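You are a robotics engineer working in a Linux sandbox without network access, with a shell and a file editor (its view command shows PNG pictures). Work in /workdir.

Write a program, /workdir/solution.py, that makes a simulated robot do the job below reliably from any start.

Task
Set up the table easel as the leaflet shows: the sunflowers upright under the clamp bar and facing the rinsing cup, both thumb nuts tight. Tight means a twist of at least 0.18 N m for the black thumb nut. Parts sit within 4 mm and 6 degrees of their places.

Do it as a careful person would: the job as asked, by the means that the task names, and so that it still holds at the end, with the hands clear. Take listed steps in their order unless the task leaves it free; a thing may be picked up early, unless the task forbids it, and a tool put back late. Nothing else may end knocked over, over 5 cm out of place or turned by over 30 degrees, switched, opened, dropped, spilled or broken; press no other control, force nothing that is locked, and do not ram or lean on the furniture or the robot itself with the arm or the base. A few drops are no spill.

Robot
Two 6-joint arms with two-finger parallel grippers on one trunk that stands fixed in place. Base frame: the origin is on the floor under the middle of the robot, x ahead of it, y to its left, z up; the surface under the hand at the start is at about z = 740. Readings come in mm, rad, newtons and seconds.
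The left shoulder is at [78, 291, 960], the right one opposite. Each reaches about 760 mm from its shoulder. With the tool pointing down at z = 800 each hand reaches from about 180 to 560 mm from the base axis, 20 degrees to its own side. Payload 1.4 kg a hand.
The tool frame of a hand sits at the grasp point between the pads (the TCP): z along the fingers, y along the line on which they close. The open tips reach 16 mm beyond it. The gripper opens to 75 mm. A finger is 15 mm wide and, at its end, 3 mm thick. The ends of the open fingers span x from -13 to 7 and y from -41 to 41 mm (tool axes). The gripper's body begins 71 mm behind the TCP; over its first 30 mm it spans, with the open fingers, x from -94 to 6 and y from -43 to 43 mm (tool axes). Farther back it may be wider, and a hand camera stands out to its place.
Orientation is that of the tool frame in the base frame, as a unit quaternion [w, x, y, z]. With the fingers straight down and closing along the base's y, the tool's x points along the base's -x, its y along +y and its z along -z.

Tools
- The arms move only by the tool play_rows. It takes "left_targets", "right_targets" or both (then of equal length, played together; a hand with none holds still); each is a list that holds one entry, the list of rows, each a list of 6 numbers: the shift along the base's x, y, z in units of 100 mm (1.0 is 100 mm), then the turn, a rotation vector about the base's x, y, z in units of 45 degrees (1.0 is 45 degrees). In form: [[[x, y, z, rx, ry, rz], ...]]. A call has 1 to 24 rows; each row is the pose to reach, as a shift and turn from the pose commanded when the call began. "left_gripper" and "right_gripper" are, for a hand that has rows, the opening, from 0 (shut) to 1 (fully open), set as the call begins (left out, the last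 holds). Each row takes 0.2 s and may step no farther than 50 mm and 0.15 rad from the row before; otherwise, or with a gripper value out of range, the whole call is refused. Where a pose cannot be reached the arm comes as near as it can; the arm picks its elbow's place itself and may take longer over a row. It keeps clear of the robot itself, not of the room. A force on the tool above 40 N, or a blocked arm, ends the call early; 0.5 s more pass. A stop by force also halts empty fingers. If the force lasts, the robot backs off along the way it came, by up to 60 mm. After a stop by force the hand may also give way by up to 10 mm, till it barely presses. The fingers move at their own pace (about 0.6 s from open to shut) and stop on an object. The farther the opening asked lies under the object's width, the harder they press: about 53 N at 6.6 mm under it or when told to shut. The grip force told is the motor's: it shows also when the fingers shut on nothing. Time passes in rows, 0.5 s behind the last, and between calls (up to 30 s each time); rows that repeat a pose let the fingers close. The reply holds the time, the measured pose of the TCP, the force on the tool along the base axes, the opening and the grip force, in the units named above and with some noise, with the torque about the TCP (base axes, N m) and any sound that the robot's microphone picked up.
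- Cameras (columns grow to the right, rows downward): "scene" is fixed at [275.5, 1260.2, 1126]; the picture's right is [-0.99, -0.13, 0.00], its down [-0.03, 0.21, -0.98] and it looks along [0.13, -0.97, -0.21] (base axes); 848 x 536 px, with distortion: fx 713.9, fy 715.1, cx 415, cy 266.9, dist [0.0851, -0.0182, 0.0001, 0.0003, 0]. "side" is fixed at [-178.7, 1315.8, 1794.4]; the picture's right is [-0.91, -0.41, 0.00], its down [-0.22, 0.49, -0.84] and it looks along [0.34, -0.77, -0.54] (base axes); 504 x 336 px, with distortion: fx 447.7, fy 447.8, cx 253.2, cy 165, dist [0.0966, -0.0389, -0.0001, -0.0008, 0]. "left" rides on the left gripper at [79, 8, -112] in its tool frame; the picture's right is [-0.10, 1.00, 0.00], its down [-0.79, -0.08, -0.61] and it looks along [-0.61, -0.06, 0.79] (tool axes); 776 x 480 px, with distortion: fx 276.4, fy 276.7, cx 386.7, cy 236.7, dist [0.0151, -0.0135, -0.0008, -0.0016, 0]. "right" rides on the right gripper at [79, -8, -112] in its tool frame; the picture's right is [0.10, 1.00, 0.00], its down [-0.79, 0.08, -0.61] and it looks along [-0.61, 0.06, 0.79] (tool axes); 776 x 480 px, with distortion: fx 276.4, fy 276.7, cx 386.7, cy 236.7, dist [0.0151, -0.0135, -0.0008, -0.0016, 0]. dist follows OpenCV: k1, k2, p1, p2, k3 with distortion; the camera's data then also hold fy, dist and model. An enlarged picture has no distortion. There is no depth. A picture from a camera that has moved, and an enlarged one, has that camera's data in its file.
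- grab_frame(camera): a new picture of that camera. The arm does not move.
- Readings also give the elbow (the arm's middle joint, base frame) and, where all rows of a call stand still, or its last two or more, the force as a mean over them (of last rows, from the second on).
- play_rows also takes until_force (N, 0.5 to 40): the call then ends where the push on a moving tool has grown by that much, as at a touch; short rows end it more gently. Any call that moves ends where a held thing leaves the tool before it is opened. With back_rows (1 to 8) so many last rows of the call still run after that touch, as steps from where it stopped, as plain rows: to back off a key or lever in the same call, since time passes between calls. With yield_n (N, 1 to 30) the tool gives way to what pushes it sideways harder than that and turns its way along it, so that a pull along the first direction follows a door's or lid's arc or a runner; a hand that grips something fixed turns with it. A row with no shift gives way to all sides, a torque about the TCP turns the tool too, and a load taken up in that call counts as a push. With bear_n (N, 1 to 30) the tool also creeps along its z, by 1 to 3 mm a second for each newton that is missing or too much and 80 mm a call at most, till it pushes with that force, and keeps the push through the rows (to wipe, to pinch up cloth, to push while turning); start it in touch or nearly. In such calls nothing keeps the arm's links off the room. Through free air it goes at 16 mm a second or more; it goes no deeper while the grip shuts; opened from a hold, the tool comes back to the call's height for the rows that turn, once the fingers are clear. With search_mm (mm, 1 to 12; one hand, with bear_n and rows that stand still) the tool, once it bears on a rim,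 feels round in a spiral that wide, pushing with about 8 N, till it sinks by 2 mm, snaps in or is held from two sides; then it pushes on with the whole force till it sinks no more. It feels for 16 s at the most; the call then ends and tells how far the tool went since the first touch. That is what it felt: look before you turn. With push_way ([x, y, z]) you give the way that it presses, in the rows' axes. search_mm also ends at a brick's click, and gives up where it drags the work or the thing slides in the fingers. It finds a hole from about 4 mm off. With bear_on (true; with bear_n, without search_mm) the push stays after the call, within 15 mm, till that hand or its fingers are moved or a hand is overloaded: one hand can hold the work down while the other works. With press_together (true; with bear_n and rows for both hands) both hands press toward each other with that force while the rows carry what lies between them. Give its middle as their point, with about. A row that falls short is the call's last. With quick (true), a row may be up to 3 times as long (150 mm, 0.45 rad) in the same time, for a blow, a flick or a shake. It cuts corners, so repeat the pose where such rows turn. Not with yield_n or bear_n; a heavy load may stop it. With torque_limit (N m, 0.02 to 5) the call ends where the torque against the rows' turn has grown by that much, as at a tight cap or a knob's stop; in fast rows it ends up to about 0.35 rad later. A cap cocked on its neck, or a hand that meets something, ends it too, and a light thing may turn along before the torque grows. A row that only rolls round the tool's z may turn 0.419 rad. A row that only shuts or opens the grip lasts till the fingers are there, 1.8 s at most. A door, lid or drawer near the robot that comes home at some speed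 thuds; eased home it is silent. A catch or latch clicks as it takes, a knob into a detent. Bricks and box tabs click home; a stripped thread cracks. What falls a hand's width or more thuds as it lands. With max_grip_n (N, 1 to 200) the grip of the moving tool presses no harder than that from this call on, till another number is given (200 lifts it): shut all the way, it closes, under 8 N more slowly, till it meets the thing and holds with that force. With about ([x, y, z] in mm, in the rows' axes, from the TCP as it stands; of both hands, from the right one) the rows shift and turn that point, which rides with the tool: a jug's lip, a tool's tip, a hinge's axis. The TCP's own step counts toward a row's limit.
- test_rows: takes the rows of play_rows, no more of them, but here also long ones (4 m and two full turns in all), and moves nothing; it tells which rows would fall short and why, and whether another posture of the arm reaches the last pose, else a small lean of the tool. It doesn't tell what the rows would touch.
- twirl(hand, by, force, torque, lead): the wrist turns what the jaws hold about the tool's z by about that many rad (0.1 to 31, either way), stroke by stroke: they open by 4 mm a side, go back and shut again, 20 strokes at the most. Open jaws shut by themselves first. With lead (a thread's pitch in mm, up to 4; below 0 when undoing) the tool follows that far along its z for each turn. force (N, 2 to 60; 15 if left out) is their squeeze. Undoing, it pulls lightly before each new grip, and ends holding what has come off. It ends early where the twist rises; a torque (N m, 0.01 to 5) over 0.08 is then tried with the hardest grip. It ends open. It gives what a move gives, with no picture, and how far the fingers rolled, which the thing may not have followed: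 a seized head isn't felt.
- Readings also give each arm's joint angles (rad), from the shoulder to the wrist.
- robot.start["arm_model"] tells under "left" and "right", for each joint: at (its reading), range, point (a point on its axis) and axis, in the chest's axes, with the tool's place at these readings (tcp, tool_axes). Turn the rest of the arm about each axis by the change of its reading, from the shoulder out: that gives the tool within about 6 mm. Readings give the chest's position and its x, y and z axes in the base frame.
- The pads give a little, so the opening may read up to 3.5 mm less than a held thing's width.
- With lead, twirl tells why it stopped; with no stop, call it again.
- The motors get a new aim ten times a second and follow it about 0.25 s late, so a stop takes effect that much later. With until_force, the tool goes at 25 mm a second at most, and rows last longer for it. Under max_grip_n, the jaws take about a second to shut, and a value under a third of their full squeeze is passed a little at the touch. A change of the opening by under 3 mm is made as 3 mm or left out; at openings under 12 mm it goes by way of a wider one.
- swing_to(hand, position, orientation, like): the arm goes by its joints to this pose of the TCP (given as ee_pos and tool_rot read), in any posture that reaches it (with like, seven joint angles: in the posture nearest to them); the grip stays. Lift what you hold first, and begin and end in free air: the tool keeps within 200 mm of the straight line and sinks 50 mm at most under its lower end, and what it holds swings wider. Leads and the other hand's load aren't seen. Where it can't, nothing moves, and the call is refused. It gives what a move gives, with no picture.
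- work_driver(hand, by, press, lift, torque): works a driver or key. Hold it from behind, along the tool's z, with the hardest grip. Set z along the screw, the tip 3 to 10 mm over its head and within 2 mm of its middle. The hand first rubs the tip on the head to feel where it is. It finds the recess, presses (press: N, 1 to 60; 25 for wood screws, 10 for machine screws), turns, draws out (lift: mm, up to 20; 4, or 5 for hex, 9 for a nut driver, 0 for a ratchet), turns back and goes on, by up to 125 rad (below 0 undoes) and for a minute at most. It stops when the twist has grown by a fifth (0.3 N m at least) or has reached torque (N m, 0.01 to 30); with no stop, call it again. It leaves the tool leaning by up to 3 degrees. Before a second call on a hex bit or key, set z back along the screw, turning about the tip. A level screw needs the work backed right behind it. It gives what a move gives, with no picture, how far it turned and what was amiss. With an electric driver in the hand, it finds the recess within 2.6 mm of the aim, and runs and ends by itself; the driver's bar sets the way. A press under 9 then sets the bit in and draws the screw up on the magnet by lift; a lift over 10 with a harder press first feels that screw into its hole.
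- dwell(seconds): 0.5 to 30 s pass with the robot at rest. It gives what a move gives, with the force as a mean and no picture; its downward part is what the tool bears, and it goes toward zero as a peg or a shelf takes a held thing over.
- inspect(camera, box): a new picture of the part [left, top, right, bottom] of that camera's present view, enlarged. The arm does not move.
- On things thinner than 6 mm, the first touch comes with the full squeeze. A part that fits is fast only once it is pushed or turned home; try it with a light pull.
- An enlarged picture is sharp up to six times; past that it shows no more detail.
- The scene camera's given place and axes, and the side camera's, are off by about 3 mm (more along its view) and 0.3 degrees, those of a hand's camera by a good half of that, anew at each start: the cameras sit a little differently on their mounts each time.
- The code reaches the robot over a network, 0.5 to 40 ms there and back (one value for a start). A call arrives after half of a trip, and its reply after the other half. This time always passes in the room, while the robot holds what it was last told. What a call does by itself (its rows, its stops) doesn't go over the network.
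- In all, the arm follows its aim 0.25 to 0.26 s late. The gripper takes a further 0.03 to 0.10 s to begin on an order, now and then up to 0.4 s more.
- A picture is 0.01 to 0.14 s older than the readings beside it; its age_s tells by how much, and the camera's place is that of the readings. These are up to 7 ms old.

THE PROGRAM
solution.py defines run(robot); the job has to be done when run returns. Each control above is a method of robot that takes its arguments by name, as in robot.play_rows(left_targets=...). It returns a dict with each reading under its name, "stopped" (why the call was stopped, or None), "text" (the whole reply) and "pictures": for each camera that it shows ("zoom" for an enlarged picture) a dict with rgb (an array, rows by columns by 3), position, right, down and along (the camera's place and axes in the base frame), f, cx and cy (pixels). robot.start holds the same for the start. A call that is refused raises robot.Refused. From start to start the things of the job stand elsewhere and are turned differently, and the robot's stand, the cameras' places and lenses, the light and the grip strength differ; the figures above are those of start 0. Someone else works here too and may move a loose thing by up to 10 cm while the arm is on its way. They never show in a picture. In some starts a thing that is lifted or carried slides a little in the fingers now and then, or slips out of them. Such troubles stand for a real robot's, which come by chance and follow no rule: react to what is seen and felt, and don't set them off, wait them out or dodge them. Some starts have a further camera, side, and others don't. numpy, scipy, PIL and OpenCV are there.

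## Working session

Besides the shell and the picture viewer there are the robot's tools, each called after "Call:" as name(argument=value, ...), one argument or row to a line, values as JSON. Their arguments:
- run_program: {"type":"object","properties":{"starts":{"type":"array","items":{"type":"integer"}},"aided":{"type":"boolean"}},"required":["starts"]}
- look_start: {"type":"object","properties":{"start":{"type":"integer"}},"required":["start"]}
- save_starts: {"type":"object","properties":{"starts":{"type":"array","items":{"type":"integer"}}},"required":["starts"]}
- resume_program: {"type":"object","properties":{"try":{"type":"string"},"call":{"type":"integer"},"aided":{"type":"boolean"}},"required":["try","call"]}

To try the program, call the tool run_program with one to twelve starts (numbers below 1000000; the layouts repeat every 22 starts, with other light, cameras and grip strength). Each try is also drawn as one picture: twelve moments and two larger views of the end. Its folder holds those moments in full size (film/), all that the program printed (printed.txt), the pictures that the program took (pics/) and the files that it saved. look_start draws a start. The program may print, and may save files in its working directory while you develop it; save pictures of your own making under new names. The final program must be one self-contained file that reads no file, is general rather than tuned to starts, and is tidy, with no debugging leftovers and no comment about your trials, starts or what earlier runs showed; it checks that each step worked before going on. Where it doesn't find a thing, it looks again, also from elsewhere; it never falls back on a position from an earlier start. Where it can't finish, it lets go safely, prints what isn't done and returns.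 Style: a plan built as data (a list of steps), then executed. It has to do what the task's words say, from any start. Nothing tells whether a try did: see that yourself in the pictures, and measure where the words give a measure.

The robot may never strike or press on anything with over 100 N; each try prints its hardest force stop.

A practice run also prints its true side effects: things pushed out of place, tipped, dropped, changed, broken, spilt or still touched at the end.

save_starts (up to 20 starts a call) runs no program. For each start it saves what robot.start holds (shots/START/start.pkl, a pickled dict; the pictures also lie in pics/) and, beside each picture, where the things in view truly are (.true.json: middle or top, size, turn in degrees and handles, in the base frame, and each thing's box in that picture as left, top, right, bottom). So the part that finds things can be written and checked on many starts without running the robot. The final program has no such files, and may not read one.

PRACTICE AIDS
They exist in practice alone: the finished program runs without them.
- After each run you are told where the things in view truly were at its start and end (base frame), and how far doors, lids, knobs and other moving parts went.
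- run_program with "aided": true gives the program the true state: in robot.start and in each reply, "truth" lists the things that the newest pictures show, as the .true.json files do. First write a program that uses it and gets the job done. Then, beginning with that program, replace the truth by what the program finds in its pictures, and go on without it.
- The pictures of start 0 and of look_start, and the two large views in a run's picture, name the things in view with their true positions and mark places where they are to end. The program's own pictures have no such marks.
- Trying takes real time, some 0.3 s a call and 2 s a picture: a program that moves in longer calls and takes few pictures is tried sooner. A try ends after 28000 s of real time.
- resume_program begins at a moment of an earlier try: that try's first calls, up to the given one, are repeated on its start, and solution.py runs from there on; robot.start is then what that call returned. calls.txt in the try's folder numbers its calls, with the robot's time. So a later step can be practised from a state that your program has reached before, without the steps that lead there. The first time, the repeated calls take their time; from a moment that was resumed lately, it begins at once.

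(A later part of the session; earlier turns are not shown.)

```bash
cd /workdir && ls -la . src exp && wc -l src/*.py exp/*.py && cat src/a_geom.py
```

```text
.:
total 12792
drwxr-xr-x  8 agent agent    4096 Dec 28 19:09 .
drwxr-xr-x 22 root  root     4096 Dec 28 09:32 ..
-rw-r--r--  1 agent agent     797 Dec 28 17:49 an1.py
-rw-r--r--  1 agent agent    2199 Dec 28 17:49 an2.py
-rw-r--r--  1 agent agent    2333 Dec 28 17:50 an3.py
-rw-r--r--  1 agent agent    1601 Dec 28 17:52 an4.py
-rw-r--r--  1 agent agent     756 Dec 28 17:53 an5.py
-rw-r--r--  1 agent agent  510475 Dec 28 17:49 ba.pkl
-rw-r--r--  1 agent agent    6691 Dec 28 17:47 ba.py
-rw-r--r--  1 agent agent     375 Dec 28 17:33 build.py
drwxr-xr-x  2 agent agent    4096 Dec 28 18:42 exp
-rw-r--r--  1 agent agent     849 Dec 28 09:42 k0.py
-rw-r--r--  1 agent agent     561 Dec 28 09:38 lay.py
-rw-r--r--  1 agent agent 3809147 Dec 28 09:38 m_left.png
-rw-r--r--  1 agent agent 3638692 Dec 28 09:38 m_right.png
-rw-r--r--  1 agent agent 4068050 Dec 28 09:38 m_scene.png
-rw-r--r--  1 agent agent    1859 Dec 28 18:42 mock.py
-rw-r--r--  1 agent agent     906 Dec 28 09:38 mont.py
-rw-r--r--  1 agent agent     249 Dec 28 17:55 off.py
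-rw-r--r--  1 agent agent    1310 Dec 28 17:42 ortho.py
drwxr-xr-x  2 agent agent    4096 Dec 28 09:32 pics
drwxr-xr-x 21 agent agent    4096 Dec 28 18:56 runs
drwxr-xr-x 22 agent agent    4096 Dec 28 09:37 shots
-rw-r--r--  1 agent agent   57787 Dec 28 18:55 solution.py
drwxr-xr-x  2 agent agent    4096 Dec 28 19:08 src
drwxr-xr-x  3 agent agent    4096 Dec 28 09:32 start0
-rw-r--r--  1 agent agent     616 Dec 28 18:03 t1.py
-rw-r--r--  1 agent agent     889 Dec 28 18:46 t2.py
-rw-r--r--  1 agent agent    1103 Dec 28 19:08 t3.py
-rw-r--r--  1 agent agent     763 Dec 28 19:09 t4.py
-rw-r--r--  1 agent agent    1074 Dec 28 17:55 t_ekf.py
-rw-r--r--  1 agent agent  891489 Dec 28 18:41 v.png

exp:
total 52
drwxr-xr-x 2 agent agent 4096 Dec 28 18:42 .
drwxr-xr-x 8 agent agent 4096 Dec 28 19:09 ..
-rw-r--r-- 1 agent agent 1495 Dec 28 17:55 aid.py
-rw-r--r-- 1 agent agent 3537 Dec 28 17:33 calib1.py
-rw-r--r-- 1 agent agent 3997 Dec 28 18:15 dev.py
-rw-r--r-- 1 agent agent 2188 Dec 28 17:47 dims.py
-rw-r--r-- 1 agent agent  623 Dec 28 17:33 watchdog.py
-rw-r--r-- 1 agent agent 2602 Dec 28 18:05 x1.py
-rw-r--r-- 1 agent agent  907 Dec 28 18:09 x2.py
-rw-r--r-- 1 agent agent 1765 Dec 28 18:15 x3.py
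-rw-r--r-- 1 agent agent 1150 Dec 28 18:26 x4.py
-rw-r--r-- 1 agent agent 2614 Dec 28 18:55 x5.py
-rw-r--r-- 1 agent agent 1472 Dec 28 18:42 x6.py

src:
total 72
drwxr-xr-x 2 agent agent  4096 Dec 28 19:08 .
drwxr-xr-x 8 agent agent  4096 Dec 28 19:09 ..
-rw-r--r-- 1 agent agent  4933 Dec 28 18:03 a_geom.py
-rw-r--r-- 1 agent agent 10467 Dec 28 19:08 b_shapes.py
-rw-r--r-- 1 agent agent  9403 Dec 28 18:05 c_view.py
-rw-r--r-- 1 agent agent 11023 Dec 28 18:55 d_world.py
-rw-r--r-- 1 agent agent  6067 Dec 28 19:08 e_space.py
-rw-r--r-- 1 agent agent  7511 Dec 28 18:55 f_rig.py
-rw-r--r-- 1 agent agent  3466 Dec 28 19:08 g_grasps.py
  155 src/a_geom.py
  205 src/b_shapes.py
  181 src/c_view.py
  238 src/d_world.py
  115 src/e_space.py
  147 src/f_rig.py
   66 src/g_grasps.py
   24 exp/aid.py
   68 exp/calib1.py
   70 exp/dev.py
   32 exp/dims.py
   18 exp/watchdog.py
   37 exp/x1.py
   16 exp/x2.py
   30 exp/x3.py
   18 exp/x4.py
   38 exp/x5.py
   20 exp/x6.py
 1478 total
import copy
import math
from collections import namedtuple

import cv2
import numpy as np
from scipy.ndimage import maximum_filter1d
from scipy.sparse.csgraph import dijkstra
from scipy.spatial import ConvexHull
from scipy.spatial.transform import Rotation

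# ---------------------------------------------------------------- geometry

EX, EY, EZ = np.eye(3)
DEG = math.pi / 180
TABLE = 740.0


def unit(v):
    v = np.asarray(v, float)
    return v / np.linalg.norm(v, axis=-1, keepdims=True)


def wrap(a):
    return (a + math.pi) % (2 * math.pi) - math.pi


def rot(v):
    return cv2.Rodrigues(np.asarray(v, float))[0]


def rotvec(R):
    return Rotation.from_matrix(R).as_rotvec()


def skew(v):
    return np.cross(np.eye(3), v)


def pose(p=(0, 0, 0), R=None):
    T = np.eye(4)
    T[:3, 3] = p
    if R is not None:
        T[:3, :3] = R
    return T


def flat_pose(x, y, yaw, z=TABLE):
    return pose((x, y, z), rot(EZ * yaw))


def inv(T):
    return pose(-T[:3, :3].T @ T[:3, 3], T[:3, :3].T)


def apply(T, P):
    return np.asarray(P, float) @ T[..., :3, :3].swapaxes(-1, -2) + (T[:3, 3] if T.ndim == 2 else T[:, None, :3, 3])


def shifted(T, d):
    return pose(d) @ T


def turned(T, v, about):
    R = rot(v)
    return pose(about + R @ (T[:3, 3] - about), R @ T[:3, :3])


def yaw_of(T):
    return math.atan2(T[1, 0], T[0, 0])


def gap(A, B):
    """Shift and turn (base axes) that lead from pose A to pose B."""
    return B[:3, 3] - A[:3, 3], rotvec(B[:3, :3] @ A[:3, :3].T)


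def between(A, B, s):
    d, r = gap(A, B)
    return pose(A[:3, 3] + s * d, rot(s * r) @ A[:3, :3])


def tool_axes(heading, lean):
    """Fingers down, leaning by `lean` so that they point toward `heading`; the camera trails."""
    return rot(EZ * heading) @ rot(-EY * lean) @ np.diag([-1.0, 1.0, -1.0])


# ---------------------------------------------------------------- kinematics

SIDE = {"left": 1.0, "right": -1.0}
OTHER = {"left": "right", "right": "left"}
UPPER, FORE, FORE_RISE, WRIST, HAND = 264.0, 245.0, 60.0, 74.0, np.array([44.0, 0.0, 166.3])
FLIP = np.diag([-1.0, 1.0, -1.0])
Q_LOW = np.array([-2.5, -1.536, 0.035, -1.536, -1.536, -2.059])
Q_HIGH = np.array([2.5, 2.059, 3.054, 1.536, 1.536, 2.059])


def arm_base(hand):
    return np.array([60.0, 300.0 * SIDE[hand], 960.0])


def joints_of(hand, reading):
    """The seven joint readings as six angles that turn the same way on both arms."""
    s = SIDE[hand]
    r = reading
    return np.array([-s * r[0], r[1], r[3], r[4], s * (r[5] - math.pi / 2), s * r[6]])


def chain(hand, q):
    """Points and axes of the six joints, and the tool's pose, for one posture or an array of them."""
    q = np.asarray(q, float)
    angles = np.stack([q[..., 0], q[..., 1], q[..., 1] + q[..., 2] - math.pi / 2,
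                       q[..., 1:4].sum(-1) - math.pi, q[..., 4], q[..., 5]])[..., None]
    c, s = np.cos(angles), np.sin(angles)
    out, side = c[0] * EX + s[0] * EY, c[0] * EY - s[0] * EX
    p1 = arm_base(hand) + 0 * out
    p2 = p1 + 20.0 * out
    p3 = p2 + UPPER * (s[1] * out + c[1] * EZ)
    p4 = p3 + FORE * (c[2] * out - s[2] * EZ) + FORE_RISE * (s[2] * out + c[2] * EZ)
    wx, wz = c[3] * out - s[3] * EZ, s[3] * out + c[3] * EZ
    p5 = p4 - WRIST * wz
    by, bz = c[4] * side + s[4] * wz, c[4] * wz - s[4] * side
    T = np.zeros(q.shape[:-1] + (4, 4))
    T[..., :3, :3] = np.stack([-c[5] * wx - s[5] * by, c[5] * by - s[5] * wx, -bz], -1)
    T[..., :3, 3], T[..., 3, 3] = p5 + T[..., :3, :3] @ HAND, 1.0
    return np.stack([p1, p2, p3, p4, p5, p5], -2), np.stack([EZ + 0 * out, side, side, side, wx, bz], -2), T


def forward(hand, q):
    return chain(hand, q)[2]


def inverse(hand, T):
    """Joint angles (elbow up) for one tool pose or an array of them; out of reach the elbow is straight."""
    R = T[..., :3, :3]
    w = T[..., :3, 3] - R @ HAND - arm_base(hand)
    a = np.arctan2(w[..., 1], w[..., 0])
    ca, sa, M = np.cos(a)[..., None], np.sin(a)[..., None], R @ FLIP
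    m0, m1 = ca * M[..., 0, :] + sa * M[..., 1, :], ca * M[..., 1, :] - sa * M[..., 0, :]
    pitch = np.arctan2(m0[..., 2], M[..., 2, 2])
    r = np.hypot(w[..., 0], w[..., 1]) - 20.0 + WRIST * np.sin(pitch)
    h = w[..., 2] + WRIST * np.cos(pitch)
    fore = math.hypot(FORE, FORE_RISE)
    k = np.clip((r * r + h * h - UPPER ** 2 - fore ** 2) / (2 * UPPER * fore), -1, 1)
    bend = np.arccos(k)
    q2 = np.arctan2(r, h) - np.arctan2(fore * np.sin(bend), UPPER + fore * k)
    q3 = bend + math.atan2(FORE_RISE, FORE)
    return np.stack([a, q2, q3, wrap(pitch + math.pi - q2 - q3), np.arcsin(np.clip(-m1[..., 2], -1, 1)),
                     np.arctan2(m1[..., 0], m1[..., 1])], -1)


def slack(q):
    """How far (rad) a posture is from its nearest limit, a straight elbow or a folded wrist."""
    limits = np.minimum(q - Q_LOW, Q_HIGH - q).min(-1)
    return np.minimum(limits, np.minimum((q[..., 2] - 0.42) * 0.5, (1.4 - np.abs(q[..., 4])) * 0.7))
```

```bash
cd /workdir && cat src/b_shapes.py src/c_view.py
```

```text
# ---------------------------------------------------------------- shapes of the parts

OUTER, RIM = 0, 1
BEVEL = 0.15


class Solid:
    """A convex body, kept as its corners and its bounding planes."""

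    def __init__(self, corners):
        self.corners = np.asarray(corners, float)
        planes = ConvexHull(self.corners).equations
        _, first = np.unique(np.round(planes, 4) + 0.0, axis=0, return_index=True)
        self.normals, self.offsets = planes[first, :3], planes[first, 3]
        self.middle = (self.corners.min(0) + self.corners.max(0)) / 2
        self.radius = np.linalg.norm(self.corners - self.middle, axis=1).max()

    def distance(self, P):
        return (P @ self.normals.T + self.offsets).max(-1)

    def skin(self, spacing):
        """Points spread over the surface, corners included."""
        points = [self.corners]
        for a, b, c in self.corners[ConvexHull(self.corners).simplices]:
            n = int(2 * max(np.linalg.norm(b - a), np.linalg.norm(c - a), np.linalg.norm(c - b)) / spacing) + 1
            u, v = np.divmod(np.arange((n + 1) ** 2), n + 1)
            points.append((a + np.outer(u, b - a) / n + np.outer(v, c - a) / n)[u + v <= n])
        points = np.vstack(points)
        first = np.unique(np.round(points / spacing), axis=0, return_index=True)[1]
        return np.unique(np.vstack([self.corners, points[first]]), axis=0)

    def hides(self, eye, P, grow):
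        """Which of the points P lie behind this body, grown by so much, as seen from eye."""
        start = self.normals @ eye + self.offsets - grow
        slope = (P - eye) @ self.normals.T
        slope[np.abs(slope) < 1e-9] = 1e-9
        t = -start / slope
        enter = np.where(slope < 0, t, 0.0).max(1)
        leave = np.where(slope > 0, t, 1.0).min(1)
        return np.maximum(enter, 0.0) < np.minimum(leave, 1.0)


def cuboid(lo, hi):
    return Solid([[x, y, z] for x in (lo[0], hi[0]) for y in (lo[1], hi[1]) for z in (lo[2], hi[2])])


def drum(radius, z0, z1, x=0.0, y=0.0):
    a = np.arange(12) * math.pi / 6
    return Solid([[x + radius * math.cos(t), y + radius * math.sin(t), z] for t in a for z in (z0, z1)])


class Shape:
    """A part as points along its edges (for pictures) and convex bodies (for hiding and clearance)."""

    def __init__(self, paint):
        self.paint, self.solids, self.rounds, self.rows = paint, [], [], []

    def line(self, a, b, n1, n2, kind):
        inward = BEVEL * (n1 + n2) if kind == OUTER else 0.0
        a, b = np.array(a, float) - inward, np.array(b, float) - inward
        length = np.linalg.norm(b - a)
        count = int(np.clip(length / 2.0, 5, 40))
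        for s in np.linspace(1.5 / length, 1 - 1.5 / length, count):
            self.rows.append(np.r_[a + s * (b - a), unit(b - a), n1, n2, kind, self.edge_count()])
        self.rows[-1][-1] += 0.5

    def edge_count(self):
        return math.ceil(self.rows[-1][-1]) if self.rows else 0

    def box(self, lo, hi, without=None):
        """A block; `without` = (axis, end) leaves out the edges of one face."""
        self.solids.append(cuboid(lo, hi))
        ends, axes = np.array([lo, hi], float), np.eye(3)
        for k in range(3):
            i, j = (k + 1) % 3, (k + 2) % 3
            for u in (0, 1):
                for v in (0, 1):
                    if without in ((i, u), (j, v)):
                        continue
                    a = ends[u, i] * axes[i] + ends[v, j] * axes[j]
                    self.line(a + lo[k] * axes[k], a + hi[k] * axes[k],
                              (2 * u - 1) * axes[i], (2 * v - 1) * axes[j], OUTER)
        return self

    def slot(self, x, y, z, wide, deep, face=1):
        c = [np.array([x + i * wide / 2, y + j * deep / 2, z]) for i, j in ((-1, -1), (1, -1), (1, 1), (-1, 1))]
        for k, wall in enumerate((EY, -EX, -EY, EX)):
            self.line(c[k], c[(k + 1) % 4], face * EZ, wall, RIM)
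        return self

    def ring(self, x, y, z, radius, face=1, kind=RIM):
        count = 4 * int(np.clip(radius, 4, 12))
        for k in range(count):
            a = 2 * math.pi * (k + 0.5) / count
            out = np.array([math.cos(a), math.sin(a), 0.0])
            self.rows.append(np.r_[np.array([x, y, z]) + radius * out, np.cross(EZ, out), face * EZ,
                                   out if kind == OUTER else -out, kind, self.edge_count()])
            if (k + 1) % (count // 4) == 0:
                self.rows[-1][-1] += 0.5
        return self

    def round(self, radius, z0, z1):
        self.solids.append(drum(radius, z0, z1))
        self.rounds.append((radius, z0, z1))
        return self

    def done(self):
        self.rows = np.array(self.rows)
        self.rows[:, -1] = np.floor(self.rows[:, -1])
        corners = np.vstack([s.corners for s in self.solids])
        self.lo, self.hi = corners.min(0), corners.max(0)
        self.middle, self.radius = (self.lo + self.hi) / 2, np.linalg.norm(self.hi - self.lo) / 2
        self.corners = corners
        self.skin = np.vstack([s.skin(11.0) for s in self.solids])
        return self

    def edges(self, eye):
        """Rows (point, tangent, two face normals, kind, edge number) of the edges turned toward eye."""
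        rows, number = [self.rows], self.rows[-1, -1]
        reach, toward = math.hypot(eye[0], eye[1]), math.atan2(eye[1], eye[0])
        for radius, z0, z1 in self.rounds:
            for sign in (-1, 1) if reach > 1.5 * radius else ():
                a = toward + sign * math.acos(radius / reach)
                out, number = np.array([math.cos(a), math.sin(a), 0.0]), number + 1
                front = np.array([math.cos(toward), math.sin(toward), 0.0])
                rows.append([np.r_[radius * out + z * EZ, EZ, front, unit(out - 0.3 * front), OUTER, number]
                             for z in np.linspace(z0 + 1, z1 - 1, int(np.clip((z1 - z0) / 1.5, 4, 16)))])
        rows = np.vstack(rows)
        sight = unit(eye - rows[:, :3])
        f1, f2 = (sight * rows[:, 6:9]).sum(1), (sight * rows[:, 9:12]).sum(1)
        facing = np.where(rows[:, 12] == OUTER, np.maximum(f1, f2), f1)
        keep = facing > 0.08
        return rows[keep], f1[keep], f2[keep]


# The frames of the foot and the bars sit midway between the two posts, with the easel's front toward -y.
POST_X, BEAM_TOP, PLATE_TOP, RECESS_Y = 60.0, 40.0, 18.0, -75.0
SHOULDER, POST_TOP, STUD_TOP = 62.0, 236.0, 258.6
GROOVE_Y = -21.0
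MORTISE, LEDGE_GROOVE, CLAMP_GROOVE, RECESS = 36.0, 8.0, 7.0, 8.0


def build_shapes():
    foot = Shape("wood").box((-110, -22, 0), (110, 22, BEAM_TOP)).ring(0, RECESS_Y, PLATE_TOP, 25.0)
    foot.box((-90, -110, 0), (90, -22, PLATE_TOP), (1, 1)).box((-90, 22, 0), (90, 60, PLATE_TOP), (1, 0))
    post = Shape("wood").box((-13, -7, 0), (13, 7, SHOULDER), (2, 1)).box((-9, -7, SHOULDER), (9, 7, POST_TOP), (2, 0))
    post.round(2.7, POST_TOP, STUD_TOP).ring(0, 0, STUD_TOP, 2.5, 1, OUTER)
    ledge = Shape("wood").box((-108, -36, 0), (108, 14, 26)).slot(0, GROOVE_Y, 26, 184.2, 16.6)
    clamp = Shape("dark").box((-82, -38, 0), (82, 14, 18))
    head = Shape("wood").box((-85, -12, 0), (85, 12, 14))
    for s in (-1, 1):
        foot.slot(s * POST_X, 0, BEAM_TOP, 26.8, 14.6)
        ledge.slot(s * POST_X, 0, 26, 19.1, 14.8).slot(s * POST_X, 0, 0, 19.1, 14.8, -1)
        clamp.slot(s * POST_X, 0, 18, 19.1, 14.9).slot(s * POST_X, 0, 0, 19.1, 14.9, -1)
        head.ring(s * POST_X, 0, 14, 3.8).ring(s * POST_X, 0, 0, 3.8, -1)
        post.line((13 * s, -7, SHOULDER), (13 * s, 7, SHOULDER), EZ, s * EX, OUTER)
    cup = Shape("any").round(24, 0, 50).ring(0, 0, 50, 24, 1, OUTER).ring(0, 0, 0.3, 24, -1, OUTER)
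    nut = Shape("any").round(13.8, 5, 13).ring(0, 0, 14, 13.2, 1, OUTER).ring(0, 0, 4.2, 13.2, -1, OUTER)
    nut.ring(0, 0, 14, 2.8).solids.append(drum(9, 0, 5))
    leaflet = Shape("any")
    leaflet.solids.append(Solid([[x, y, z] for x in (-210, 210) for y, z in ((0, 0), (152, 264), (192, 0))]))
    up, face = unit([0, 152, 262]), unit([0, -262, 152])
    for s in (-1, 1):
        leaflet.line((210 * s, 0, 2), (210 * s, 152, 264), face, s * EX, OUTER)
    leaflet.line((-210, 0, 2), (210, 0, 2), face, -up, OUTER)
    leaflet.line((-210, 152, 264), (210, 152, 264), face, up, OUTER)
    shapes = dict(foot=foot, post=post, ledge=ledge, clamp=clamp, head=head, cup=cup, nut=nut, leaflet=leaflet,
                  canvas=Shape("any").box((-90, -7.5, 0), (90, 7.5, 130)),
                  block=Shape("wood").box((-105, -30, 0), (105, 30, 18)))
    return {kind: shape.done() for kind, shape in shapes.items()}


SHAPES = build_shapes()

# ---------------------------------------------------------------- the robot's own shape

FINGER = [(-9, 0, 16), (7, 0, 16), (-9, 3.5, 16), (7, 3.5, 16), (7, 11, -25), (7, 25, -58), (7, 25, -71),
          (7, 0, -71), (-94, 0, -71), (-94, 12, -71), (-94, 0, -63), (-94, 12, -63)]
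FINGERS = {s: Solid(np.array(FINGER) * (1, s, 1)) for s in (-1, 1)}
FINGER_SKIN = FINGERS[1].skin(9.0)
PALM = [cuboid((-94, -46, -101), (6, 46, -71)), drum(33, -225, -101, x=-44), cuboid((-20, -12, -130), (80, 12, -114)),
        cuboid((72, -20, -140), (104, 20, -108))]
PALM_SKIN = np.vstack([s.skin(18.0) for s in PALM])
PALM_BALLS = np.array([(-20, 0, -85, 55), (-68, 0, -85, 55), (-44, 0, -135, 38), (-44, 0, -195, 40), (30, 0, -122, 22),
                       (60, 0, -122, 20), (88, 0, -124, 24), (-35, 0, -50, 48), (-5, 0, -10, 32)], float)
BALL = Solid(unit([(i, j, k) for i in (-1, 0, 1) for j in (-1, 0, 1) for k in (-1, 0, 1) if i or j or k]))
CHEST = cuboid((-90, -440, 780), (168, 440, 862))
TRUNK = [CHEST, drum(55, 860, 1800), drum(50, 860, 970, 60, 300), drum(50, 860, 970, 60, -300)]
SURROUNDINGS = [cuboid((150, 690, 700), (1200, 1200, 1020)), cuboid((150, -1300, 700), (1200, -800, 1100))]


def hand_skin(opening):
    side = FINGER_SKIN + (0, opening / 2, 0)
    return np.vstack([side, side * (1, -1, 1), PALM_SKIN])


def arm_balls(points, axes):
    """Centres and radii of balls that cover the links from the shoulder to the wrist."""
    p2, p3, p4, p5 = (points[..., k, :] for k in (1, 2, 3, 4))
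    fore = unit(p4 - p3)
    lift = np.cross(fore, axes[..., 1, :])
    centres = [p2 + s * (p3 - p2) for s in (0.0, 0.2, 0.4, 0.6, 0.8, 1.0)]
    centres += [p3 + s * (p4 - p3) + 55 * (1 - s) * lift for s in (0.15, 0.32, 0.49, 0.66, 0.83, 1.0)]
    centres += [p5, p5 + 62 * axes[..., 4, :]]
    return np.stack(centres, -2), np.array([46.0] * 6 + [40.0] * 6 + [38.0, 46.0])
# ---------------------------------------------------------------- pictures

Fit = namedtuple("Fit", "error information pull found support")


class View:
    """One picture with its lens; points are given in the camera's axes."""

    def __init__(self, picture):
        axes = np.column_stack([picture["right"], picture["down"], picture["along"]])
        u, _, vt = np.linalg.svd(axes)
        self.given = pose(picture["position"], u @ vt)
        self.f = np.array([picture["f"], picture.get("fy", picture["f"])], float)
        self.centre = np.array([picture["cx"], picture["cy"]], float)
        self.dist = np.asarray(picture.get("dist", np.zeros(5)), float)
        self.rgb = np.ascontiguousarray(picture["rgb"], np.uint8)
        self.size = np.array(self.rgb.shape[1::-1])
        self.smooth = cv2.GaussianBlur(self.rgb.astype(np.float32), (0, 0), 0.8)

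    def project(self, P):
        z = np.maximum(P[..., 2], 1.0)
        x, y = np.clip(P[..., 0] / z, -2.2, 2.2), np.clip(P[..., 1] / z, -2.2, 2.2)
        k1, k2, p1, p2, k3 = self.dist
        r2 = np.minimum(x * x + y * y, 3.6)
        k = 1 + r2 * (k1 + r2 * (k2 + r2 * k3))
        u = x * k + 2 * p1 * x * y + p2 * (r2 + 2 * x * x)
        v = y * k + 2 * p2 * x * y + p1 * (r2 + 2 * y * y)
        return np.stack([u, v], -1) * self.f + self.centre

    def rays(self, uv):
        K = np.array([[self.f[0], 0, self.centre[0]], [0, self.f[1], self.centre[1]], [0, 0, 1]])
        xy = cv2.undistortPoints(np.asarray(uv, float).reshape(-1, 1, 2), K, self.dist)[:, 0]
        return np.column_stack([xy, np.ones(len(xy))])

    def shows(self, P, border=4):
        uv = self.project(P)
        return (P[..., 2] > 15) & (uv > border).all(-1) & (uv < self.size - 1 - border).all(-1)

    def box(self, P):
        """The part of the picture that takes in the points, or None if they lie outside it."""
        if not self.shows(P, -20).any():
            return None
        uv = np.clip(self.project(P[P[:, 2] > 15]), 0, self.size)
        lo, hi = uv.min(0), uv.max(0)
        size = self.size * np.clip(((hi - lo) / self.size).max(), 1 / 6, 1.0)
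        corner = np.clip((lo + hi - size) / 2, 0, self.size - size)
        return [int(v) for v in np.r_[corner, corner + size]]

    def enlarged(self, box):
        """The lens of an enlarged picture of this box, without its pixels."""
        view, zoom = copy.copy(self), self.size[0] / (box[2] - box[0])
        view.f, view.centre = self.f * zoom, (self.centre - box[:2]) * zoom
        return view

    def colours(self, uv):
        uv = uv.astype(np.float32)
        return cv2.remap(self.smooth, uv[..., 0], uv[..., 1], cv2.INTER_LINEAR, borderMode=cv2.BORDER_REPLICATE)


def redness(rgb):
    return np.log((rgb[..., 0] + 6.0) / (rgb[..., 1] + 6.0))


def hidden(eye, P, bodies):
    """Which points lie behind any of the bodies, each given as (solid, pose, margin)."""
    out = np.zeros(len(P), bool)
    if not len(P):
        return out
    sight = unit(P - eye)
    for solid, T, grow in bodies:
        c = apply(T, solid.middle) - eye
        near = (c @ c - (sight @ c) ** 2 < (solid.radius + abs(grow)) ** 2) & ~out
        if near.any():
            back = inv(T)
            out[near] = solid.hides(apply(back, eye), apply(back, P[near]), grow)
    return out


class Edges:
    """The edge points of a part that a picture should show."""

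    def __init__(self, view, camera, shape, T, bodies):
        eye = camera[:3, 3]
        rows, f1, f2 = shape.edges(apply(inv(T), eye))
        W = apply(T, rows[:, :3])
        W[np.abs(W[:, 2] - TABLE) < 0.45, 2] += 0.3
        P = apply(inv(camera), W)
        turn = camera[:3, :3].T @ T[:3, :3]
        uv = view.project(P)
        along = view.project(P + 0.5 * rows[:, 3:6] @ turn.T) - uv
        length = np.linalg.norm(along, axis=1) + 1e-9
        scale = view.f[0] / np.maximum(P[:, 2], 1.0)
        grazing = (rows[:, 12] == OUTER) & (np.minimum(f1, f2) > 0) & (np.minimum(f1, f2) < 0.08)
        keep = view.shows(P) & (length > 0.12 * scale) & ~grazing
        keep[keep] = ~hidden(eye, W[keep], bodies)
        cells = np.column_stack([rows[:, 13], uv // 4])[keep]
        index = np.flatnonzero(keep)[np.sort(np.unique(cells, axis=0, return_index=True)[1])]
        rows, f1, f2, P = rows[index], f1[index], f2[index], P[index]
        self.view, self.paint, self.edge = view, shape.paint, rows[:, 13].astype(int)
        self.uv, self.along, self.scale = uv[index], along[index] / length[index, None], scale[index]
        self.normal = np.column_stack([self.along[:, 1], -self.along[:, 0]])
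        outward = view.project(P + 0.3 * (rows[:, 6:9] + rows[:, 9:12]) @ turn.T) - self.uv
        self.normal *= np.where((outward * self.normal).sum(1) < 0, -1.0, 1.0)[:, None]
        self.outline = (rows[:, 12] == OUTER) & (np.minimum(f1, f2) < 0)
        self.inner = rows[:, 12] == RIM
        n = self.normal * view.f / P[:, 2:]
        g = np.column_stack([n, -(n * P[:, :2]).sum(1) / P[:, 2]]) @ camera[:3, :3].T
        self.gradient = np.hstack([g, np.cross(W[index] - apply(T, shape.middle), g)])
        self.noise = np.hypot(0.35, 0.17 * self.scale)
        count = np.bincount(self.edge)[self.edge] if len(index) else np.zeros(0)
        self.share = 1.0 / (1.0 + count / 4.0)

    def __len__(self):
        return len(self.uv)

    def nearest(self, reach):
        """For each point and each whole offset across its edge: the offset and worth of the nearest real edge."""
        steps = np.arange(-reach - 4, reach + 5)
        uv = self.uv[:, None] + steps[:, None] * self.normal[:, None]
        rgb = sum(self.view.colours(uv + k * self.along[:, None]) for k in (-2, 0, 2)) / 3
        change = rgb[:, 4:-2] - rgb[:, 2:-4]
        tone = change.mean(-1)
        size = np.sqrt(tone ** 2 + 6.0 * ((change - tone[..., None]) ** 2).mean(-1))
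        a, b, c = size[:, :-2], size[:, 1:-1], size[:, 2:]
        strength = b / (rgb[:, 4:-4].mean(-1) + 25.0)
        worth = (b >= a) & (b > c) & (strength > 0.028) & (b > 0.35 * maximum_filter1d(b, 9, axis=1))
        worth = worth * strength / (strength + 0.05)
        if self.paint != "any":
            red = redness(rgb)
            inside, outside = red[:, 1:-7], red[:, 7:-1]
            wooden = np.where(self.outline[:, None], inside, np.minimum(inside, outside))
            wooden = np.where(self.inner[:, None], np.maximum(inside, outside), wooden)
            worth = worth * np.clip((wooden + 0.02) / 0.12, 0.0, 1.0)
        worth[worth < 0.15] = 0.0
        place = steps[4:-4] + np.clip(0.5 * (a - c) / np.minimum(a - 2 * b + c, -1e-9), -0.5, 0.5)
        index = np.arange(2 * reach + 1)
        below = np.maximum.accumulate(np.where(worth > 0, index, -1000), axis=1)
        above = np.minimum.accumulate(np.where(worth > 0, index, 1000)[:, ::-1], axis=1)[:, ::-1]
        pick = np.clip(np.where(index - below <= above - index, below, above), 0, 2 * reach)
        return np.take_along_axis(place, pick, 1), np.take_along_axis(worth, pick, 1)


def align(view, camera, shape, T, spread, bodies):
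    """Fit a part's edges to a picture, from a pose T whose error (about its middle) has covariance `spread`.

    Returns the pose's error, the information that the picture holds on it and the share of edges found.
    """
    middle = apply(T, shape.middle)
    stiff = np.linalg.inv(spread + np.diag([1e-4] * 3 + [1e-8] * 3))
    x, around, rng = np.zeros(6), spread, np.random.default_rng(0)
    for stage in range(5):
        edges = Edges(view, camera, shape, shifted(turned(T, x[3:], middle), x[:3]), bodies)
        if len(edges) < 10:
            return None
        G, each = edges.gradient, np.arange(len(edges))
        doubt = np.percentile(np.sqrt(np.maximum(((G @ around) * G).sum(1), 0)), 85)
        reach = int(np.clip(3 * doubt + 3 * edges.noise.max(), 4, 90))
        place, worth = edges.nearest(reach)
        moves = np.zeros((1, 6))
        if doubt > 1.0:
            draws = rng.standard_normal((int(np.clip(14 * doubt, 16, 160)), 6))
            moves = np.vstack([moves, 1.2 * draws @ np.linalg.cholesky(around + 1e-10 * np.eye(6)).T])
        pairs = (G[:, :, None] * G[:, None, :]).reshape(-1, 36)
        for width in (0.5, 0.35, 0.2, 0.1, 0.05, 0.0, 0.0, 0.0) if doubt > 1.0 else (0.0,) * 4:
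            at = moves @ G.T
            column = np.clip(np.rint(at).astype(int) + reach, 0, 2 * reach)
            found, soft = place[each, column], np.maximum(edges.noise, 0.4 * width * doubt)
            agree = worth[each, column] / (1 + ((found - at) / (2.5 * soft)) ** 2) ** 2
            weight = agree * edges.share / soft ** 2
            H, b = (weight @ pairs).reshape(-1, 6, 6), (weight * found) @ G
            moves = np.linalg.solve(H + stiff, (b - stiff @ x)[..., None])[..., 0]
        total = x + moves
        best = np.argmax(agree @ np.sqrt(edges.share) * 1.5 - 0.5 * ((total @ stiff) * total).sum(1))
        pull = b[best] + H[best] @ x
        x, moved = total[best], np.abs(moves[best] @ G.T).max()
        around = spread * (0.15 if moved > 12 and stage < 2 else 0.0) + np.linalg.inv(H[best] + stiff)
        if moved < 0.7:
            break
    hit = (worth[each, column[best]] > 0) & (np.abs(found[best] - at[best]) < 3.0 * edges.noise)
    weights = np.sqrt(edges.share)
    return Fit(x, H[best], pull, float(hit @ weights / weights.sum()), float(hit @ weights))
```

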